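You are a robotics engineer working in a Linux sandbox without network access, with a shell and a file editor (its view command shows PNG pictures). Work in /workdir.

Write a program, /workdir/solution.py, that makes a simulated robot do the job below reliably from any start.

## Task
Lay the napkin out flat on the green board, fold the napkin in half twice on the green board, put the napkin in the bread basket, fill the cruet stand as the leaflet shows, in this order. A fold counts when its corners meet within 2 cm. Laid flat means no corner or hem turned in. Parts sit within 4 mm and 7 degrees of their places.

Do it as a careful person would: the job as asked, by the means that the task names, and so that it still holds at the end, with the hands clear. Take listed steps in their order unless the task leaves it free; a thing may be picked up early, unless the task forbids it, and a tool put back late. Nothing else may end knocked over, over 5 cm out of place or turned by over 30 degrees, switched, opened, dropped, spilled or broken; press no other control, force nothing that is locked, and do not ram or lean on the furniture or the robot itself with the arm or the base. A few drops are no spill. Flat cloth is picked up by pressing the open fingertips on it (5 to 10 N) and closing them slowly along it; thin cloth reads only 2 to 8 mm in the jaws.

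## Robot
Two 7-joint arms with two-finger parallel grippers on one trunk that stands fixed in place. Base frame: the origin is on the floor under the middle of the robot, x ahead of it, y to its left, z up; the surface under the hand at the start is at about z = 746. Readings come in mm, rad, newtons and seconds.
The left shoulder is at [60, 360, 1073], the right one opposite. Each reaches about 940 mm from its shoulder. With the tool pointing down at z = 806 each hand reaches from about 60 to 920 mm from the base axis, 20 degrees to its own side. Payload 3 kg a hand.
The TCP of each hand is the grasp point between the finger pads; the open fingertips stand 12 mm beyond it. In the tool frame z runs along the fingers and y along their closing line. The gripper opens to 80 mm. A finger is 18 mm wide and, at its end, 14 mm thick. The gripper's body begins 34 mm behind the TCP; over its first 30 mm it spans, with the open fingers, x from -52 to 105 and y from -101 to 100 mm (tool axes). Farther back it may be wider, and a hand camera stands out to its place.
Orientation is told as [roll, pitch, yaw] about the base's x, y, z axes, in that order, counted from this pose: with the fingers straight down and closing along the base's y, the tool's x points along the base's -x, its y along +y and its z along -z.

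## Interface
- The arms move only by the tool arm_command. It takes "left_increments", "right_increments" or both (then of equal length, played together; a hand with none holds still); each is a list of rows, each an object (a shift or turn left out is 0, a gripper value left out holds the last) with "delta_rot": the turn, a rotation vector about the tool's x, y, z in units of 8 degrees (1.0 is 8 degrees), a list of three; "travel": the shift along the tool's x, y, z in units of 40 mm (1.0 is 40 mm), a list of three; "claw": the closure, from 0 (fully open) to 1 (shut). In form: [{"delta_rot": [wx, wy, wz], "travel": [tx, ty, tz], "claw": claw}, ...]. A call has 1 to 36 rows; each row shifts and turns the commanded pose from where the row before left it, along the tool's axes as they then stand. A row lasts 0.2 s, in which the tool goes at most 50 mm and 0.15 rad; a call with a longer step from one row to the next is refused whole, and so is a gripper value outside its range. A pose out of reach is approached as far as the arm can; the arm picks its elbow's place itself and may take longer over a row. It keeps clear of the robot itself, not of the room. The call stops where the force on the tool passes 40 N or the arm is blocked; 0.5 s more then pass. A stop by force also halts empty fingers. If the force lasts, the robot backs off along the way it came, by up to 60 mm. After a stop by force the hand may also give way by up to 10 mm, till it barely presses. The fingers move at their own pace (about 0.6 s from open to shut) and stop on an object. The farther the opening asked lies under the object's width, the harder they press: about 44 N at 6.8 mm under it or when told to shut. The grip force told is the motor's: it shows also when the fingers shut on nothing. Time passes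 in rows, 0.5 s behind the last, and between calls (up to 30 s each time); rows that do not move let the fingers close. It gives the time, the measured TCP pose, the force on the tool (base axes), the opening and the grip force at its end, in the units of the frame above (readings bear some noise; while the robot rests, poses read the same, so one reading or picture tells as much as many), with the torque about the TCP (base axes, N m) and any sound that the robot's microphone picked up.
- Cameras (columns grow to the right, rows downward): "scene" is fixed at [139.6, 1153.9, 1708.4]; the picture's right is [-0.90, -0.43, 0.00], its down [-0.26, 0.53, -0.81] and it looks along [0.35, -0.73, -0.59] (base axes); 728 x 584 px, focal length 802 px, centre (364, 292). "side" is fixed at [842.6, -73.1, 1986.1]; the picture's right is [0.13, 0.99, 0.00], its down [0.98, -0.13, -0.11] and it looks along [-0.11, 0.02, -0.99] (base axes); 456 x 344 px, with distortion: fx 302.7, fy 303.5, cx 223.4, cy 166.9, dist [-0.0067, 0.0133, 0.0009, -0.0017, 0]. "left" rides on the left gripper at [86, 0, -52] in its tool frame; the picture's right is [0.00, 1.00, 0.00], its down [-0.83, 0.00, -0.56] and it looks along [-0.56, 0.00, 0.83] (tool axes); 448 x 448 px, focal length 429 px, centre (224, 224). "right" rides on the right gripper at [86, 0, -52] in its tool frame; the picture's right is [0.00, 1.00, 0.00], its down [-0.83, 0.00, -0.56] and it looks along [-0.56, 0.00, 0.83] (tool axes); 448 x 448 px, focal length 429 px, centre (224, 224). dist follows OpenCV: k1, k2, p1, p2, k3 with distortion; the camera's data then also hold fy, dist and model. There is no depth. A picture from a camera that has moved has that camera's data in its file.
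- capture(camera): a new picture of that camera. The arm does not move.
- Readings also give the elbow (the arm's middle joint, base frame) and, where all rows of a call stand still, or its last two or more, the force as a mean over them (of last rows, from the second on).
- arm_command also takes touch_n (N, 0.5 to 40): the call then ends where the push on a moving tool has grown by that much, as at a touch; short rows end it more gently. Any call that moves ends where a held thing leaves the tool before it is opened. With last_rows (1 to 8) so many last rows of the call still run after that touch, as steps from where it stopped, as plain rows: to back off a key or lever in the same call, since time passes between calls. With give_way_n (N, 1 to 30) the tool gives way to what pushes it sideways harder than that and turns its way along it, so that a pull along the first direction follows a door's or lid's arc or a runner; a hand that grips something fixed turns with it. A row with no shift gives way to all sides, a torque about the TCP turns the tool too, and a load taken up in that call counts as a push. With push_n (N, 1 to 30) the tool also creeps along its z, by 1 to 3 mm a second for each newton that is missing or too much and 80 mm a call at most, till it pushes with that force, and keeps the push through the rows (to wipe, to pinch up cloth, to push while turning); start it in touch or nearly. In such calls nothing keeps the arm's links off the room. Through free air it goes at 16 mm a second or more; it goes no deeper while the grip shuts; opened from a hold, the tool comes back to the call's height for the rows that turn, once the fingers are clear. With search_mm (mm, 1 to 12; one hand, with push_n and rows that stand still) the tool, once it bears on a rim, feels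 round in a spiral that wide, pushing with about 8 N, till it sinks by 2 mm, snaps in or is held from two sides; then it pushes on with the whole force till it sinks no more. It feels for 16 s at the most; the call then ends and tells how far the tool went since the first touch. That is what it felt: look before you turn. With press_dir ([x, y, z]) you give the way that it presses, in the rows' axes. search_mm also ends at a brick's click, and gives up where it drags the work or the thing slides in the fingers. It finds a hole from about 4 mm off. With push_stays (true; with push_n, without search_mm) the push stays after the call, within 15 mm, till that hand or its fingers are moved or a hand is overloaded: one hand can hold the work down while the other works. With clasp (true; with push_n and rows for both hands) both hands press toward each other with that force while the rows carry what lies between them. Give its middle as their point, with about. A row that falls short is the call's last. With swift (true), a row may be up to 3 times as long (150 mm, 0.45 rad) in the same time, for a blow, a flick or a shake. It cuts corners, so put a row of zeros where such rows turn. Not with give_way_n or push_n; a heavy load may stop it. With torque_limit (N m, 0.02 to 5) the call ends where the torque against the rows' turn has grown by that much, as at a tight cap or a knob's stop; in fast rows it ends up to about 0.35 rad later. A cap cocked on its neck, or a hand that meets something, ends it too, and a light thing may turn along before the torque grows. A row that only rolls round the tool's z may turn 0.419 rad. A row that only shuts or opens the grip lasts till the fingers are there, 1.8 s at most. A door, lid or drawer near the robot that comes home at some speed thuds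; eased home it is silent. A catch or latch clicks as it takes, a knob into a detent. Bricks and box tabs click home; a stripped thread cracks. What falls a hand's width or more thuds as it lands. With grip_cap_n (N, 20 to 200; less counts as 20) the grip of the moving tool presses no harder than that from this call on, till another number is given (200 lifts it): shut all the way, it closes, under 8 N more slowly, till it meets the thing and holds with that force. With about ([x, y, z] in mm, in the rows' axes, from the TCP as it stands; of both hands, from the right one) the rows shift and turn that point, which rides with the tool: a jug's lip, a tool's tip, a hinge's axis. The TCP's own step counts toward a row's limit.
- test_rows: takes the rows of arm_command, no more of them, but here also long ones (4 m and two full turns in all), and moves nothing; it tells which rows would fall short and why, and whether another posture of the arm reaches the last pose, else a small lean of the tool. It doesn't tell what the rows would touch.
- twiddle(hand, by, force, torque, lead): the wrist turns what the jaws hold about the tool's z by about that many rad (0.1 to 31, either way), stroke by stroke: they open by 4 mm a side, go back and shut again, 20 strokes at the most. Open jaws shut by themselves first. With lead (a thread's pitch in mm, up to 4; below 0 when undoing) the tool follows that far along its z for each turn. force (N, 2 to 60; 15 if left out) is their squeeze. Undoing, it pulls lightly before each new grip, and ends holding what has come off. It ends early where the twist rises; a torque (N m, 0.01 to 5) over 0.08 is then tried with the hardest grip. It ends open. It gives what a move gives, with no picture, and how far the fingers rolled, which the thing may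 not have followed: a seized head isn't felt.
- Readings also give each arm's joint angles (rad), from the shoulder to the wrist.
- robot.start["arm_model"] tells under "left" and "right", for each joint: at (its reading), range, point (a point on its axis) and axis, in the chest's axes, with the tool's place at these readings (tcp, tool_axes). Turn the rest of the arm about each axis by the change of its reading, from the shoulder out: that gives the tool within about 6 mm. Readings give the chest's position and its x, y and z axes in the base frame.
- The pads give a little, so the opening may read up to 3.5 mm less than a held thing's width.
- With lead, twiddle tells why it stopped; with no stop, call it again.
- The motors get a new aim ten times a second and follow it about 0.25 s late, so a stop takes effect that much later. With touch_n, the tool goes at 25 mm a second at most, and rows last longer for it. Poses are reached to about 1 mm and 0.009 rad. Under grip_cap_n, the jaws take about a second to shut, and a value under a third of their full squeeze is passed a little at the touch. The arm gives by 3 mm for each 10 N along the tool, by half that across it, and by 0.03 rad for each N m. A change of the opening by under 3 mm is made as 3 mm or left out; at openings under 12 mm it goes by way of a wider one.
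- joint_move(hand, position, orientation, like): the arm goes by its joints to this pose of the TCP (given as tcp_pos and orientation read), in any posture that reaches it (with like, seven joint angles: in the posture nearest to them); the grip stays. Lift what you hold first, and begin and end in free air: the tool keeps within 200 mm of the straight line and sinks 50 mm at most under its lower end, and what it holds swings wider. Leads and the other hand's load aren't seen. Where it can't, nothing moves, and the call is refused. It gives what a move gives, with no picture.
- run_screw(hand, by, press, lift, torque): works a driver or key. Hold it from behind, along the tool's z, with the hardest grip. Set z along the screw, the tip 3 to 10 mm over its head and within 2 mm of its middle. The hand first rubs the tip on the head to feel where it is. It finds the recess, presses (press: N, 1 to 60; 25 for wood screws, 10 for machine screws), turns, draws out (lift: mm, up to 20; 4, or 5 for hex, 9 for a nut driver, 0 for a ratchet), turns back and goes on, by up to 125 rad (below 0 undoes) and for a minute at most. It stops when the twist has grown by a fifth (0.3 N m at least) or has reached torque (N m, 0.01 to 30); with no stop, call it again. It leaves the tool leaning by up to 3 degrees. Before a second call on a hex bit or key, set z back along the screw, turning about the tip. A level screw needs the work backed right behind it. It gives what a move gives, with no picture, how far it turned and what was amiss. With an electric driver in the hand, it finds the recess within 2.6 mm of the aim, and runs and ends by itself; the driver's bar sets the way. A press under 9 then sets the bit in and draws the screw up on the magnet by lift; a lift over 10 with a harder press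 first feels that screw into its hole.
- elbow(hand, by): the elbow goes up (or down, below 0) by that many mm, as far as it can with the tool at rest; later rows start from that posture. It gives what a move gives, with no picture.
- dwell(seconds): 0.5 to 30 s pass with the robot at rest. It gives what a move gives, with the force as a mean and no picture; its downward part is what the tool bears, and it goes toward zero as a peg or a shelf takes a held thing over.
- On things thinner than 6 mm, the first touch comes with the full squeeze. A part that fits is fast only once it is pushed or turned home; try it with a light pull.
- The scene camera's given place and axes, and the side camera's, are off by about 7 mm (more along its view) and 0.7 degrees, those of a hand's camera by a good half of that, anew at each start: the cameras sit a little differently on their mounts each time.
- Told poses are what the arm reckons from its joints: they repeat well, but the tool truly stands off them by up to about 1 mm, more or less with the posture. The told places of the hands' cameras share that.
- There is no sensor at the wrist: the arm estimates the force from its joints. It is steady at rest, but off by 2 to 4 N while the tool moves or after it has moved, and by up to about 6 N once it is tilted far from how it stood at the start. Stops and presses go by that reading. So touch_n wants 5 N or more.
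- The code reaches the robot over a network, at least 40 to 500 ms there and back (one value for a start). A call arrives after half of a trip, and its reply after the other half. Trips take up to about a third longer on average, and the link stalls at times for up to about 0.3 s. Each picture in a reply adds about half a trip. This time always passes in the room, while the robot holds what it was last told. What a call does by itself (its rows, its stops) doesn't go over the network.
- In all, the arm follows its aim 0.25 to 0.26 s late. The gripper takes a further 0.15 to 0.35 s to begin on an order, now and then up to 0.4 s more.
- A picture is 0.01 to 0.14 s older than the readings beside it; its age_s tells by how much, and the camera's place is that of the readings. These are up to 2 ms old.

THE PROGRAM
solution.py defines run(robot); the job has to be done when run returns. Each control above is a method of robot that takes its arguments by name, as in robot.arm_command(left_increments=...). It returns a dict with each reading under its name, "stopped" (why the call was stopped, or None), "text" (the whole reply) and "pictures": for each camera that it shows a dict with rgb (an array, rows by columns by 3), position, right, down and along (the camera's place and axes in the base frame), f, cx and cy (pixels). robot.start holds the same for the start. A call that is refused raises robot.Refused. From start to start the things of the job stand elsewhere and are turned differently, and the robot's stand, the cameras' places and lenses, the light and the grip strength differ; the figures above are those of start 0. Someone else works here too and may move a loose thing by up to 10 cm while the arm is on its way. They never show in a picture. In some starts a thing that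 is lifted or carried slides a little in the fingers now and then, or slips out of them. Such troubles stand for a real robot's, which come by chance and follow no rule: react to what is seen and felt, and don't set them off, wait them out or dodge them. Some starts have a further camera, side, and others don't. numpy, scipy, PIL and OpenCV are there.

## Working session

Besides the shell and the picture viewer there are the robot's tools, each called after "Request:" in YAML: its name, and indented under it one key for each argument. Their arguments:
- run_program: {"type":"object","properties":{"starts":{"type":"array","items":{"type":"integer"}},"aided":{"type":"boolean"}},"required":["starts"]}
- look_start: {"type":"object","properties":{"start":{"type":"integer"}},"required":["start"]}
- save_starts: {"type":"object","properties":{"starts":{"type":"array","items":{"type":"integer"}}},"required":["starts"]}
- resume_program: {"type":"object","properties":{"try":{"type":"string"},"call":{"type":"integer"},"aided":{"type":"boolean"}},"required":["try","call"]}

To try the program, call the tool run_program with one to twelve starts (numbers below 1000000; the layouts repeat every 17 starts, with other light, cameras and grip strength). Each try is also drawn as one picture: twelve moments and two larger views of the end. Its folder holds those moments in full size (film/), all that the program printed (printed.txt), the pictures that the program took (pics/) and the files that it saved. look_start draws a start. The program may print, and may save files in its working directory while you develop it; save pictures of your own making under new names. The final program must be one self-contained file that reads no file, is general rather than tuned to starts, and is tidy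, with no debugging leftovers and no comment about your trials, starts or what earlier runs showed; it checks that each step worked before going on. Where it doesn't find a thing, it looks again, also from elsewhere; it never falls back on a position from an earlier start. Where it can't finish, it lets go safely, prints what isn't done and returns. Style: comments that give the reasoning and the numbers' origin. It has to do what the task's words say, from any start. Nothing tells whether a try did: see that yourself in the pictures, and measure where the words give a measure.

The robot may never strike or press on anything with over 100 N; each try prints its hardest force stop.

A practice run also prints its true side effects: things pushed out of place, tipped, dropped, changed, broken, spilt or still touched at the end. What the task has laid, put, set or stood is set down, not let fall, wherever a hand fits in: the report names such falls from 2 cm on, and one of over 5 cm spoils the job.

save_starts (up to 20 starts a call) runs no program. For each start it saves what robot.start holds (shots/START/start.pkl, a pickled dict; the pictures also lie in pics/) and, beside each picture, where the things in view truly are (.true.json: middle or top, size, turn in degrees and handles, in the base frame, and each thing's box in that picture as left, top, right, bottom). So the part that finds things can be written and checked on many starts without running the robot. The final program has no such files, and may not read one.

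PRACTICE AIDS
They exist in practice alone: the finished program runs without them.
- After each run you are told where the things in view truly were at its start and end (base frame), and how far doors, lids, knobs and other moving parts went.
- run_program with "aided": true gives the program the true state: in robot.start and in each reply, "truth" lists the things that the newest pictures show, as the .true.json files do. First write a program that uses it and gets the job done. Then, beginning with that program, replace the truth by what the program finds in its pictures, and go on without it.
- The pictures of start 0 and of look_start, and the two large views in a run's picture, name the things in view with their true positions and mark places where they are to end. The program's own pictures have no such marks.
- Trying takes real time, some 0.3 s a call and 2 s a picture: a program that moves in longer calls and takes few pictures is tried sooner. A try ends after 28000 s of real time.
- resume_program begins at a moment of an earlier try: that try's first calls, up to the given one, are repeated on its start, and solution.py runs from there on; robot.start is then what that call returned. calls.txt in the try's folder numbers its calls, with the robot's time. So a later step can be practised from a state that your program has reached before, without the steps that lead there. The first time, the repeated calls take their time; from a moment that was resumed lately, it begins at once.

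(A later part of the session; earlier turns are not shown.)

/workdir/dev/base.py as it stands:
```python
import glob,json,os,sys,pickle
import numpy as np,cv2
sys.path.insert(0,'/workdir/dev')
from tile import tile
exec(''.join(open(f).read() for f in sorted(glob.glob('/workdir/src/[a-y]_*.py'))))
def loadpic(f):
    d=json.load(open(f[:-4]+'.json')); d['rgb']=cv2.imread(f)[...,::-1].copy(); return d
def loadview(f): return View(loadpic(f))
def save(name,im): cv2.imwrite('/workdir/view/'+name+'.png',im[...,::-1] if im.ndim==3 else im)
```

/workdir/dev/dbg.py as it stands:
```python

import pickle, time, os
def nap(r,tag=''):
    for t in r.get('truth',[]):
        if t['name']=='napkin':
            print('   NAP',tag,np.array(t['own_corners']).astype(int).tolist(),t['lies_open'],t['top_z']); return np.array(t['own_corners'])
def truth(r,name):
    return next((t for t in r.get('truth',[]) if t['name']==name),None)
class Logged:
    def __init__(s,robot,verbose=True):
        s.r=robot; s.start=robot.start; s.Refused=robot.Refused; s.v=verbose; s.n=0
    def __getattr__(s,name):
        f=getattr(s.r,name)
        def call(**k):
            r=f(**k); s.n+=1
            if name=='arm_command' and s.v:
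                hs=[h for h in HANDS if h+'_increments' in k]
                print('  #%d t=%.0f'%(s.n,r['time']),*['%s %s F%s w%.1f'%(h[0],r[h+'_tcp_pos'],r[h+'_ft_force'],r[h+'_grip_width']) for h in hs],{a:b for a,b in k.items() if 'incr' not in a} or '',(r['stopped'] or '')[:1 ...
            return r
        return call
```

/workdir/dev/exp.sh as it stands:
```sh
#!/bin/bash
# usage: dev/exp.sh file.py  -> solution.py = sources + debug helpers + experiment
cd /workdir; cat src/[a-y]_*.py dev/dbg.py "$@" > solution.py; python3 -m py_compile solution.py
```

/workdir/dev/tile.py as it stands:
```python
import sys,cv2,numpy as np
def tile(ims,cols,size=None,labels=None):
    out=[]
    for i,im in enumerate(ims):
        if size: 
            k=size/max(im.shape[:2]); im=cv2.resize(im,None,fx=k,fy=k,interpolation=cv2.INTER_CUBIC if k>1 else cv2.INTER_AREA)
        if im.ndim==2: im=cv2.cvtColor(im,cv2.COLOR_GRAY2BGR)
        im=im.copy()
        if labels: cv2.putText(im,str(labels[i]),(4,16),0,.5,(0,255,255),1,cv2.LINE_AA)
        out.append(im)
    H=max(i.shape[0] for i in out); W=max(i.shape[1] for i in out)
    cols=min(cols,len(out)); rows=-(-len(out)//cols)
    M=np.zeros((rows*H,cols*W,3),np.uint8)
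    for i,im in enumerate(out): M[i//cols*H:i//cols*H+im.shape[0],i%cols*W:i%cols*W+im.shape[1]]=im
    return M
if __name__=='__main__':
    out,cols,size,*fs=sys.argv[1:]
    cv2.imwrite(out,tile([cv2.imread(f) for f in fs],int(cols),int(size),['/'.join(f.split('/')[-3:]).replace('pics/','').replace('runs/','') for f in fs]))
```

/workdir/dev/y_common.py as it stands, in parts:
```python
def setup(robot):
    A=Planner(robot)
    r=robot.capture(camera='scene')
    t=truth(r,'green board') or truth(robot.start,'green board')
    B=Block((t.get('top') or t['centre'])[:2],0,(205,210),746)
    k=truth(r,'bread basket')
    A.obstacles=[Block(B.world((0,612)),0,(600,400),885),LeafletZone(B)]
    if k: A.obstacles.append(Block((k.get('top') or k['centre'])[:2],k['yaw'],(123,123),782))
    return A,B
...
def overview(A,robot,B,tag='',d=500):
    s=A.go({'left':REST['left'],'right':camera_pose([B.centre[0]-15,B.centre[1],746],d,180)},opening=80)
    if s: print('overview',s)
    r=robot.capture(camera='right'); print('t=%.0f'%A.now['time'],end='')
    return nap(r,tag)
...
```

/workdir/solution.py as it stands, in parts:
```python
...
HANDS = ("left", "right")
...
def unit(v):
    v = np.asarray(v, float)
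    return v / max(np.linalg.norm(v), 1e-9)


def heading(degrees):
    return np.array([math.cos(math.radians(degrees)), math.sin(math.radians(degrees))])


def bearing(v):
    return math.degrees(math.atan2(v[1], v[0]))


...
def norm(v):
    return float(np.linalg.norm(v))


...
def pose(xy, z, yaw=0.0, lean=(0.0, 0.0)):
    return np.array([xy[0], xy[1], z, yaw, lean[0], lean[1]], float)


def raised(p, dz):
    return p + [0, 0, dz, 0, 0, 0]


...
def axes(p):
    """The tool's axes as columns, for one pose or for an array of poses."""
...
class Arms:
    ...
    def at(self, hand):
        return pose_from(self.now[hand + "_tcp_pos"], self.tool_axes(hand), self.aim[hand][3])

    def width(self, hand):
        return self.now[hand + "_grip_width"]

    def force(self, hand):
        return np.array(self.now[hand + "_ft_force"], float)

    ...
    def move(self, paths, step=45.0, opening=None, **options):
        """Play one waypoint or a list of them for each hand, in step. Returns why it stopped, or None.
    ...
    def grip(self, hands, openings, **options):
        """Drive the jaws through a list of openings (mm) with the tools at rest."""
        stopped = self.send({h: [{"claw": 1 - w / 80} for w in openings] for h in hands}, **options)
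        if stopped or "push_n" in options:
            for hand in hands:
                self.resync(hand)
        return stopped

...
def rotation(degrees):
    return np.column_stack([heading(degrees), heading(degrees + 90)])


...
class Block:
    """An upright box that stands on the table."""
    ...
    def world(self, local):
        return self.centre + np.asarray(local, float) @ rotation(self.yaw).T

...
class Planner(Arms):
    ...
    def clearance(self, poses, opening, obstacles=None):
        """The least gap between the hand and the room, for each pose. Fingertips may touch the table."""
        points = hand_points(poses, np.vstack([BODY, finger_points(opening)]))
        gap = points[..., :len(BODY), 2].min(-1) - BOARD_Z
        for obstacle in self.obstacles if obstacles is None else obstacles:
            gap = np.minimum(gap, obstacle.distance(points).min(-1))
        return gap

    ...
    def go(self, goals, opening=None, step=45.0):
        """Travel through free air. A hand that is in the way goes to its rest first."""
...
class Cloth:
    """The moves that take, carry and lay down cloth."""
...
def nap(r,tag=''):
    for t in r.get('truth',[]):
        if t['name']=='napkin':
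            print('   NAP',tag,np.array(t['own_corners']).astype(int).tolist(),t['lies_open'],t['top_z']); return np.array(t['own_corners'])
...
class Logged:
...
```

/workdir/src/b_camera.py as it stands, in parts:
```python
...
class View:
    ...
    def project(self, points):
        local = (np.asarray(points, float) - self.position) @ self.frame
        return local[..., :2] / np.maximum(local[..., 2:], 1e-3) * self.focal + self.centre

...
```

View /workdir/view/a.png

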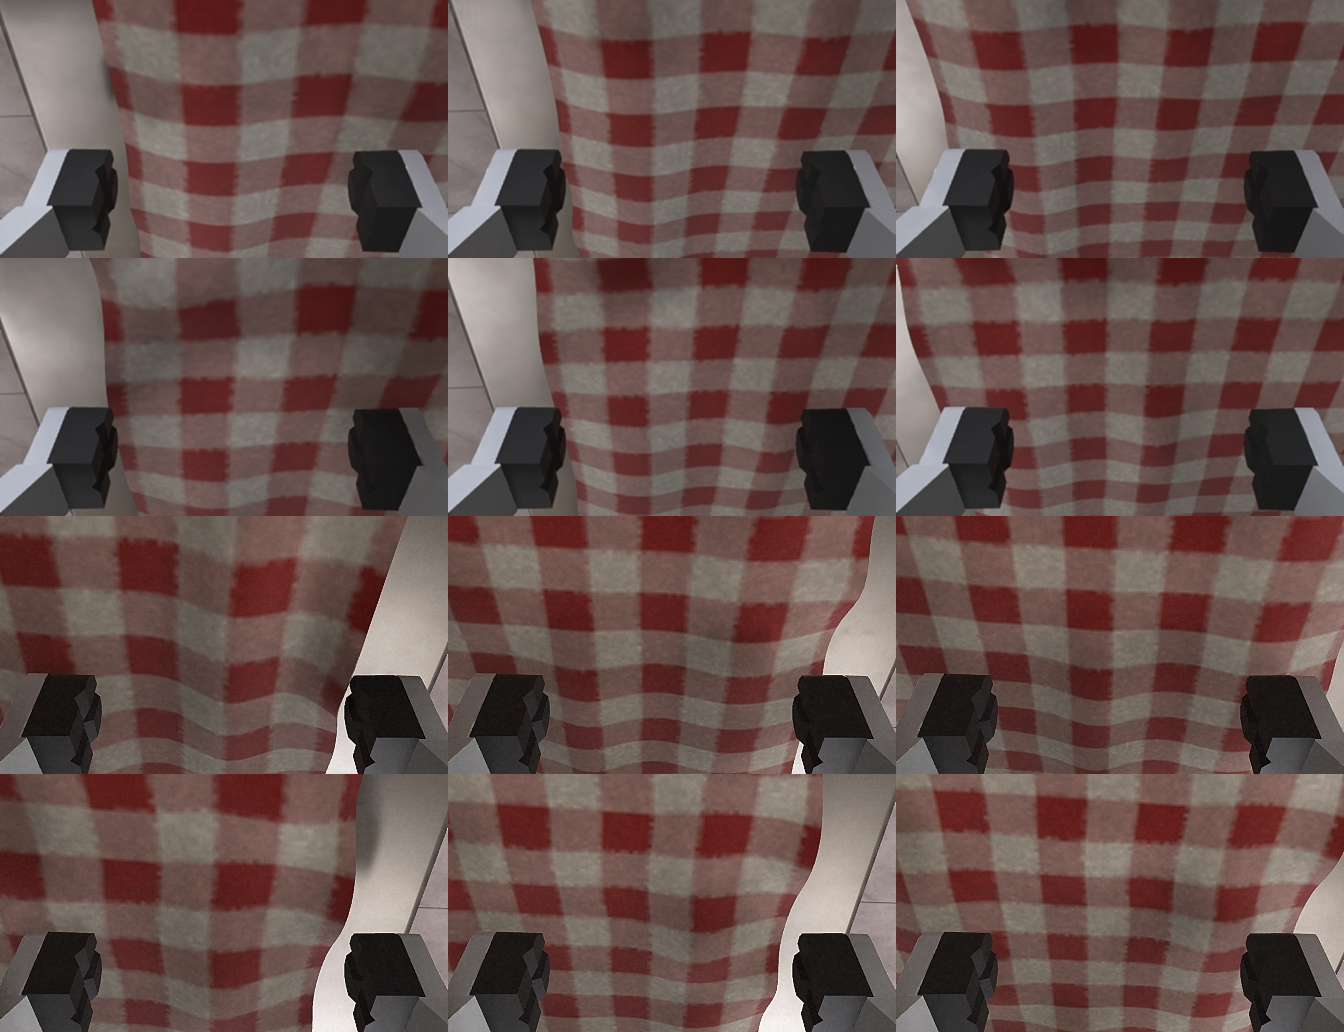

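```bash
cd /workdir && cat > dev/w2.py <<'EOF'
from base import *
def rect(v,z,x0,x1,y0,y1,k=1.0):
    xs=np.arange(x1,x0,-1/k); ys=np.arange(y1,y0,-1/k)
    P=np.stack([*np.meshgrid(xs,ys,indexing='ij'),np.full((len(xs),len(ys)),z)],-1)
    p=v.project(P).astype(np.float32)
    return cv2.remap(v.rgb,p[...,0],p[...,1],cv2.INTER_CUBIC)
ims=[];L=[]
for s in range(17):
    T=json.load(open(f'/workdir/shots/{s}/pics/000_scene.true.json'))['things']; b=[t for t in T if t['name']=='green board'][0]['top']
    v=loadview(f'/workdir/shots/{s}/pics/000_scene.png')
    im=rect(v,740,b[0]-340,b[0]-100,b[1]-500,b[1]+400,.6)
    for u in (-205,-250): cv2.line(im,(0,int((-100-u)*.6)),(60,int((-100-u)*.6)),(255,255,0)); cv2.line(im,(480,int((-100-u)*.6)),(540,int((-100-u)*.6)),(255,255,0))
    cv2.putText(im,str(s),(5,15),0,.5,(255,255,0)); ims.append(im[...,::-1])
ims.append(ims[0]*0)
cv2.imwrite('/workdir/view/a.png',np.vstack([np.hstack(ims[i:i+3]) for i in range(0,18,3)]))
v=loadview('/workdir/runs/045_start0/pics/156_right.png'); im=rect(v,740,360,460,-200,260).astype(float)
print([(460-i,int(im[i,380:440].mean())) for i in range(15,90,3)])
EOF
cd dev && python3 w2.py
```

```text
[(445, 55), (442, 51), (439, 79), (436, 91), (433, 96), (430, 100), (427, 103), (424, 94), (421, 114), (418, 116), (415, 118), (412, 123), (409, 124), (406, 136), (403, 125), (400, 135), (397, 138), (394, 132), (391, 127), (388, 123), (385, 119), (382, 118), (379, 121), (376, 124), (373, 124)]
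```

View /workdir/view/a.png

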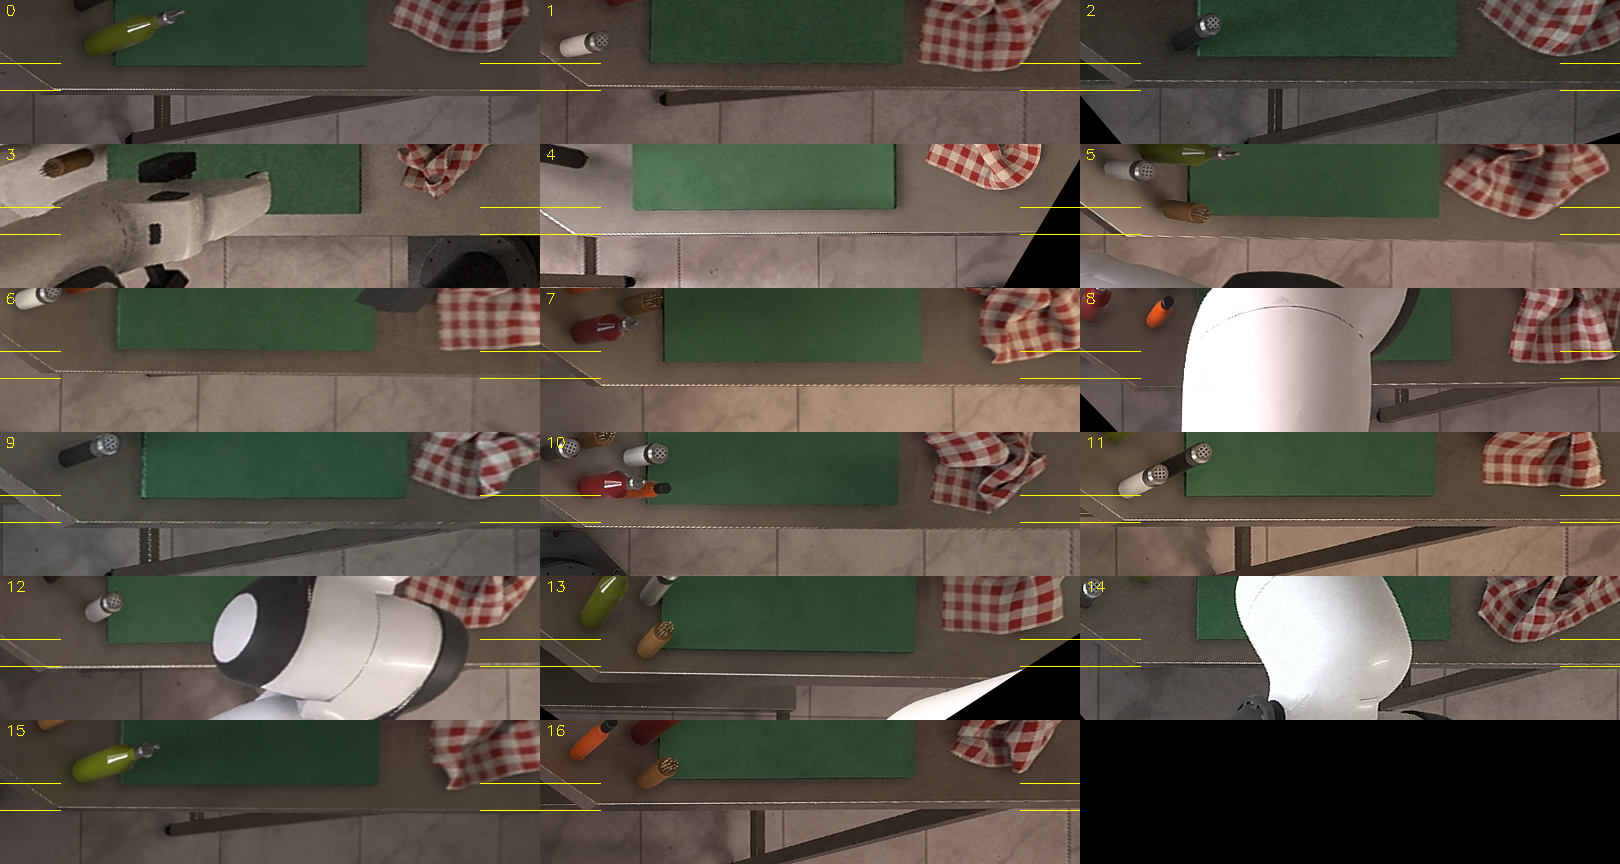

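```bash
cd /workdir && cat > dev/y_e.py <<'EOF'
def by_tip(xy,z,yaw,n,tilt,op,side=0):
    p=pose((0,0),0,yaw,n*tilt+heading(yaw)*side); R=axes(p); y=R[:,1]*np.sign(R[:2,1]@n)
    p[:3]=np.r_[xy,z]+y*op/2-R[:,2]*12
    return p
def feel_edge(A,B):
    h='right'; y=B.centre[1]-200; x=B.centre[0]-205-42
    A.go({h:pose((x-35,y),800,90)},0); A.move({h:pose((x-30,y),742,90)},step=20)
    s=A.move({h:pose((x+5,y),742,90)},step=3,touch_n=5); print('edge',s,A.at(h).round(1),A.force(h),'board edge',B.centre[0]-205)
    e=A.at(h)[0]+14; A.move({h:[pose((x-30,y),742,90),pose((x-35,y),800,90)]},step=20); return e
def slide(A,P,c0,c1,turn,op=50):
    """P: hand->pose pressing; rigid move of centre c0 to c1 with a turn"""
    print(A.go({h:raised(p,40) for h,p in P.items()},op) or '',end=''); A.move({h:raised(p,4) for h,p in P.items()},step=20); A.grip(list(P),[op]*7,push_n=8,give_way_n=1,grip_cap_n=20)
    W={h:[pose(c0+(c1-c0)*k+rotation(turn*k)@(A.aim[h][:2]-c0),A.aim[h][2],A.aim[h][3]+turn*k,A.aim[h][4:]) for k in np.linspace(0,1,7)[1:]] for h in P}
    s=A.move(W,step=12,push_n=8); print('slide',s or '',[A.at(h).round().tolist() for h in P]); A.move({h:raised(A.aim[h],40) for h in P},step=20)
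def edge_grasp(A,look,E,yaws,edge,tail=20,tilt=35,op=60,side=0):
    H=list(E); n=heading(0); X={h:min(E[h][0]+tail+2,edge-5) for h in H}
    f=lambda h,dx,z,op=op,t=tilt:by_tip((X[h]+dx,E[h][1]),740+z,yaws[h],n,t,op,side)
    print(A.go({h:f(h,-55,30) for h in H},op) or '',end=''); print(A.move({h:[f(h,-50,-24),f(h,0,-24)] for h in H},step=12) or '',end=''); look('under')
    A.move({h:f(h,0,8) for h in H},step=6); look('lift')
    A.move({h:f(h,0,8,0) for h in H},step=4,opening=[op,0]); A.grip(H,[0]*4); print('w',[A.width(h) for h in H],'tail',[X[h]-E[h][0] for h in H]); look('closed')
    return {h:X[h]-E[h][0]-1 for h in H}
def fold_over(A,look,E,T,yaws,tail,end_tilt=-10,hz=14):
    H=list(E); n={h:unit(T[h]-E[h]) for h in H}; far={h:norm(T[h]-E[h]) for h in H}
    f=lambda h,d,z,op,tilt:by_tip(E[h]+n[h]*d,746+z,yaws[h]+bearing(n[h]),n[h],tilt,op)
    def g(h,a,r,t=0):
        R=far[h]/2-tail[h]-6
        return f(h,far[h]/2+6-math.cos(math.radians(a))*R*r,10+math.sin(math.radians(a))*R*r,0,t)
    print(A.move({h:[g(h,15,1,35),g(h,35,.97,30),g(h,60,.95,20),g(h,85,.93,10),g(h,110,.88,0),g(h,135,.86,end_tilt/2),g(h,155,.9,end_tilt)] for h in H},step=18) or '',end=''); look('near')
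    A.move({h:[f(h,far[h]-tail[h]-1,hz,0,end_tilt)] for h in H},step=8); look('down')
    A.move({h:f(h,far[h]-tail[h]-1,hz,50,end_tilt*.5) for h in H},step=5,opening=[0,50]); A.grip(H,[50]*2); look('open')
    A.move({h:raised(A.aim[h],50) for h in H},step=20); look('free')
EOF
cat > dev/y22.py <<'EOF'
def run(robot):
    robot=Logged(robot,0); A,B=setup(robot); C=Cloth(A,B)
    S=lambda tag:nap(robot.capture(camera='scene'),tag)
    def look(tag): S(tag); [robot.capture(camera=h) for h in HANDS]
    A.obstacles=A.obstacles[1:]+[Block(B.world((0,628)),0,(600,400),885)]
    K=S('start')[:,:2]; yaws={'left':-90,'right':90}; edge=feel_edge(A,B)
    c=(K[0]+K[1])/2; b=bearing(K[0]-K[1])-90
    slide(A,{h:pose(c+rotation(b)@(90,k*115),760,yaws[h]+b) for h,k in zip(HANDS,(1,-1))},c,np.array([edge-32,B.centre[1]]),-b,op=0)
    K=S('dragged')[:,:2]; overview(A,robot,B)
    E={h:K[0]+(K[1]-K[0])*k for h,k in (('left',.13),('right',.87))}; T={h:K[3]+(K[2]-K[3])*k for h,k in (('left',.13),('right',.87))}
    tail=edge_grasp(A,look,E,yaws,edge); fold_over(A,look,E,T,yaws,tail)
    overview(A,robot,B)
EOF
dev/exp.sh dev/y_common.py dev/y_e.py dev/y22.py; sed -i 's/^        gap = points\[..., :len(BODY), 2\].min(-1) - BOARD_Z/&/' solution.py
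```

```text
(no output)
```

Request:
resume_program:
  try: "034_start0"
  call: 108
  aided: true

```text
start 0: the program ran to its end; ended at 265 s after 47 calls; force stops 0; side effects: none; picture: runs/047_start0/film.png
truly, at the start (base frame, mm): napkin middle [586.0, -309.0, 758.0], its own corners [[638.0, -295.0, 740.0], [674.0, -344.0, 762.0], [602.0, -392.0, 778.0], [512.0, -215.0, 741.0]], 29% lying open; green board top [645.0, 40.0, 746.0], turned 90.0 degrees; bread basket top [860.0, -352.0, 745.0], turned -89.0 degrees; cruet stand middle [739.0, 482.0, 796.0], turned -112.0 degrees; oil cruet middle [476.0, 279.0, 810.0], turned -132.0 degrees; chilli oil bottle middle [731.0, 284.0, 789.0], turned -150.0 degrees; vinegar cruet middle [606.0, 373.0, 810.0], turned -104.0 degrees; salt shaker middle [603.0, 552.0, 773.0], turned 129.0 degrees; toothpick holder middle [612.0, 479.0, 771.0], turned -154.0 degrees; pepper shaker middle [548.0, 302.0, 773.0], turned 99.0 degrees; cruet stand leaflet middle [965.0, 375.0, 873.0], turned -84.0 degrees
truly, at the end (base frame, mm): napkin middle [607.0, 66.0, 750.0], its own corners [[711.0, 207.0, 756.0], [462.0, 37.0, 749.0], [695.0, -120.0, 747.0], [715.0, 214.0, 758.0]], 58% lying open; green board top [645.0, 40.0, 746.0], turned 90.0 degrees; bread basket top [860.0, -352.0, 745.0], turned -89.0 degrees; cruet stand middle [739.0, 482.0, 796.0], turned -112.0 degrees; oil cruet middle [476.0, 279.0, 810.0], turned -132.0 degrees; chilli oil bottle middle [731.0, 284.0, 789.0], turned -150.0 degrees; vinegar cruet middle [606.0, 373.0, 810.0], turned -104.0 degrees; salt shaker middle [603.0, 552.0, 773.0], turned 129.0 degrees; toothpick holder middle [612.0, 479.0, 771.0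], turned -154.0 degrees; pepper shaker middle [548.0, 302.0, 773.0], turned 99.0 degrees
   NAP start [[469, 190, 747], [451, -131, 749], [782, -152, 747], [791, 183, 755]] 0.98 758.0
edge stopped in row 9 (right hand): the force on the tool changed by as much as was asked; the commanded pose now lies on the row's line, as far along as the tool got [ 3.868e+02 -1.598e+02  7.418e+02  8.990e+01  1.000e-01 -1.000e-01] [-0.3 -0.9  0.4] board edge 440.0
slide  [[460.0, 155.0, 760.0, -91.0, 0.0, -0.0], [460.0, -74.0, 759.0, 90.0, 1.0, 0.0]]
   NAP dragged [[389, 202, 713], [395, -118, 710], [700, -126, 747], [696, 209, 755]] 0.95 755.0
t=225   NAP  [[389, 202, 713], [395, -118, 710], [700, -126, 747], [696, 209, 755]] 0.95 755.0
   NAP under [[386, 198, 716], [396, -120, 710], [700, -126, 747], [695, 209, 755]] 0.93 755.0
   NAP lift [[383, 191, 732], [394, -118, 710], [700, -126, 747], [695, 209, 755]] 0.94 755.0
w [1.8, 0.0] tail [np.float64(6.020000000000039), np.float64(1.579999999999984)]
   NAP closed [[379, 189, 732], [393, -118, 710], [700, -126, 747], [695, 209, 755]] 0.95 755.0
   NAP near [[656, 208, 815], [445, 30, 749], [691, -124, 747], [709, 211, 755]] 0.59 816.0
   NAP down [[705, 208, 761], [461, 36, 749], [695, -120, 747], [713, 215, 756]] 0.58 767.0
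   NAP open [[711, 207, 756], [462, 37, 749], [695, -120, 747], [715, 214, 758]] 0.58 767.0
   NAP free [[711, 207, 756], [462, 37, 749], [695, -120, 747], [715, 214, 758]] 0.58 767.0
t=264   NAP  [[711, 207, 756], [462, 37, 749], [695, -120, 747], [715, 214, 758]] 0.58 767.0
```

```bash
cd /workdir && python3 dev/tile.py view/a.png 6 270 $(ls runs/047*/pics/*.png | grep -v scene | tail -16)
```

```text
(no output)
```

View /workdir/view/a.png

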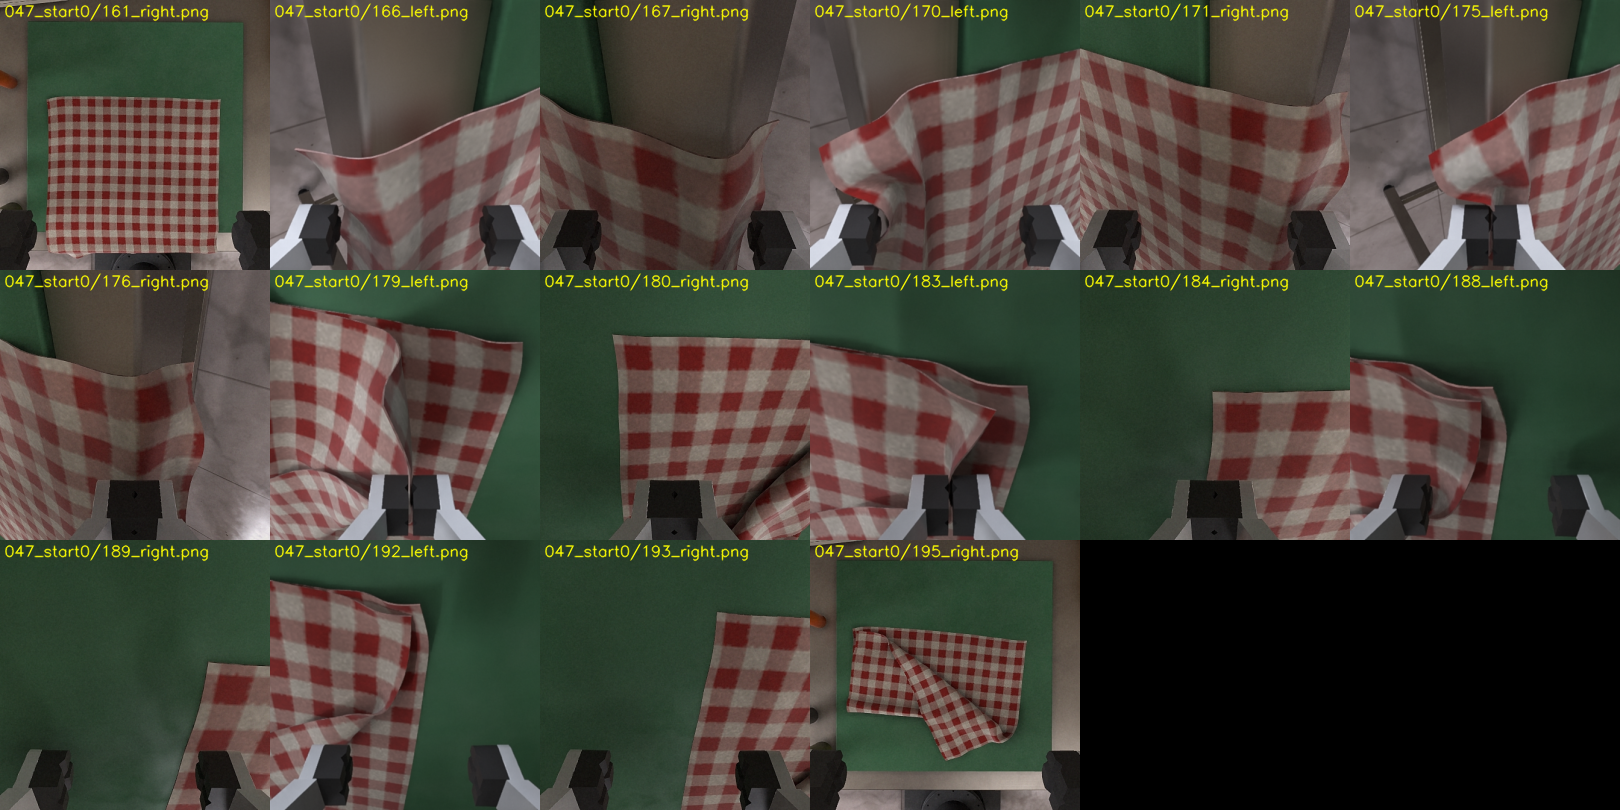

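```bash
cd /workdir; ls; ls src dev; wc -l src/*; cat src/a_motion.py
```

```text
__pycache__
dev
pics
runs
shots
solution.py
src
start0
view
dev:
base.py
crop.py
dbg.py
exp.sh
last.sh
lib0.py
mont.py
mont2.py
pics.sh
summ.py
t1.py
tile.py
w1.py
w2.py
x1.py
x2.py
x3.py
x4.py
x5.py
x6.py
x7.py
x_common.py
y1.py
y10.py
y11.py
y12.py
y13.py
y14.py
y15.py
y16.py
y17.py
y18.py
y19.py
y2.py
y20.py
y21.py
y22.py
y3.py
y4.py
y5.py
y6.py
y7.py
y8.py
y9.py
y_common.py
y_e.py
y_pair.py
y_s.py
y_z.py
y_z2.py

src:
a_motion.py
b_camera.py
c_body.py
d_room.py
g_handle.py
  157 src/a_motion.py
   43 src/b_camera.py
   83 src/c_body.py
  109 src/d_room.py
   75 src/g_handle.py
  467 total
import itertools
import math

import cv2
import numpy as np
from scipy import ndimage, optimize
from scipy.spatial.transform import Rotation

HANDS = ("left", "right")


class GiveUp(Exception):
    """A step cannot be finished."""


def unit(v):
    v = np.asarray(v, float)
    return v / max(np.linalg.norm(v), 1e-9)


def heading(degrees):
    return np.array([math.cos(math.radians(degrees)), math.sin(math.radians(degrees))])


def bearing(v):
    return math.degrees(math.atan2(v[1], v[0]))


def wrap(degrees, period=360.0):
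    return (degrees + period / 2) % period - period / 2


def norm(v):
    return float(np.linalg.norm(v))


# ----------------------------------------------------------------------------- poses
# A pose is (x, y, z, yaw, lean_x, lean_y) in mm and degrees. The tool is turned by yaw
# about the vertical and then tipped so that its fingers point along the lean vector.
# Yaw is never wrapped, so a straight blend of two poses stays inside the wrist's range.

TOOL_DOWN = np.diag([-1.0, 1.0, -1.0])


def pose(xy, z, yaw=0.0, lean=(0.0, 0.0)):
    return np.array([xy[0], xy[1], z, yaw, lean[0], lean[1]], float)


def raised(p, dz):
    return p + [0, 0, dz, 0, 0, 0]


def blend(path, at):
    """Poses between the waypoints of a path; whole numbers are the waypoints themselves."""
    return np.column_stack([np.interp(at, np.arange(len(path)), column) for column in np.transpose(path)])


def axes(p):
    """The tool's axes as columns, for one pose or for an array of poses."""
    p = np.asarray(p, float)
    zero = np.zeros_like(p[..., 0])
    tip = Rotation.from_rotvec(np.stack([p[..., 5], -p[..., 4], zero], -1), degrees=True)
    turn = Rotation.from_rotvec(np.stack([zero, zero, p[..., 3]], -1), degrees=True)
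    return (tip * turn).as_matrix() @ TOOL_DOWN


def pose_from(position, tool_axes, near_yaw):
    z = tool_axes[:, 2]
    lean = unit(z[:2]) * math.degrees(math.atan2(norm(z[:2]), -z[2]))
    turn = axes(pose((0, 0), 0, 0, lean)).T @ tool_axes
    yaw = -math.degrees(math.atan2(turn[1, 0], turn[0, 0]))
    return pose(position, position[2], near_yaw + wrap(yaw - near_yaw), lean)


class Arms:
    """Turns waypoints into rows and keeps track of where the hands were sent."""

    def __init__(self, robot):
        self.robot = robot
        self.now = robot.start
        self.aim = {}
        for hand in HANDS:
            shoulder, *_, wrist = self.now[hand + "_joint angles"]
            self.aim[hand] = pose((0, 0), 0, math.degrees(wrist - shoulder) * (1 if hand == "left" else -1))
            self.aim[hand] = self.at(hand)

    def tool_axes(self, hand):
        return Rotation.from_euler("xyz", self.now[hand + "_orientation"]).as_matrix() @ TOOL_DOWN

    def at(self, hand):
        return pose_from(self.now[hand + "_tcp_pos"], self.tool_axes(hand), self.aim[hand][3])

    def width(self, hand):
        return self.now[hand + "_grip_width"]

    def force(self, hand):
        return np.array(self.now[hand + "_ft_force"], float)

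    def send(self, rows, **options):
        self.now = self.robot.arm_command(**{h + "_increments": r for h, r in rows.items()}, **options)
        return self.now["stopped"]

    def resync(self, hand):
        """After a stop the commanded pose is unknown: the arm gives 0.3 mm per N along the tool."""
        self.aim[hand] = raised(self.at(hand), -0.3 * max(self.force(hand)[2], 0.0))

    def move(self, paths, step=45.0, opening=None, **options):
        """Play one waypoint or a list of them for each hand, in step. Returns why it stopped, or None.

        The opening is one value, or a list with one for the start and one for each waypoint."""
        paths = {h: np.vstack([self.aim[h], p]) for h, p in paths.items()}
        legs = np.array([np.diff(p, axis=0) for p in paths.values()])
        turn = np.abs(legs[..., 3]) + np.linalg.norm(legs[..., 4:], axis=-1)
        # A row may turn 8.6 degrees; slow moves turn more slowly too.
        cost = np.maximum(np.linalg.norm(legs[..., :3], axis=-1) / step, turn / min(8.0, 2 + step / 5)).max(0)
        if np.all(np.abs(legs[..., [0, 1, 2, 4, 5]]) < 1e-6) and step >= 45:
            cost = turn.max(0) / 22
        stations = np.r_[0, np.cumsum(np.maximum(cost, 1e-6))]
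        times = np.linspace(0, stations[-1], math.ceil(stations[-1] - 1e-9) + 1)
        claws = [{}] * len(times) if opening is None else [
            {"claw": 1 - w / 80} for w in np.interp(times, stations, np.broadcast_to(opening, len(stations)))]
        tracks, rows = {}, {}
        for hand, path in paths.items():
            track = blend(path, np.interp(times, stations, np.arange(len(path))))
            frames = axes(track)
            back = frames[:-1].transpose(0, 2, 1)
            shifts = np.einsum("nij,nj->ni", back, np.diff(track[:, :3], axis=0)) / 40
            turns = Rotation.from_matrix(back @ frames[1:]).as_rotvec(degrees=True) / 8
            tracks[hand] = track
            rows[hand] = [{"travel": s.tolist(), "delta_rot": t.tolist(), **c} for s, t, c in zip(shifts, turns, claws[1:])]
        for first in range(0, len(times) - 1, 36):
            stopped = self.send({h: r[first:first + 36] for h, r in rows.items()}, **options)
            for hand, track in tracks.items():
                self.aim[hand] = track[min(first + 36, len(times) - 1)]
                miss = self.at(hand) - self.aim[hand]
                if norm(miss[:3]) > 12 or norm(miss[3:]) > 4:
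                    stopped = stopped or f"the {hand} hand fell short by {norm(miss[:3]):.0f} mm"
            for hand in tracks:
                miss = self.at(hand) - self.aim[hand]
                if stopped or "push_n" in options:
                    self.resync(hand)
                elif norm(self.force(hand)) < 4.5 and (norm(miss[:3]) > 1.6 or norm(miss[3:]) > 0.8):
                    self.aim[hand] = self.at(hand)
            if stopped:
                return stopped
        return None

    def grip(self, hands, openings, **options):
        """Drive the jaws through a list of openings (mm) with the tools at rest."""
        stopped = self.send({h: [{"claw": 1 - w / 80} for w in openings] for h in hands}, **options)
        if stopped or "push_n" in options:
            for hand in hands:
                self.resync(hand)
        return stopped

    def wait(self, seconds):
        self.now = self.robot.dwell(seconds=seconds)
```

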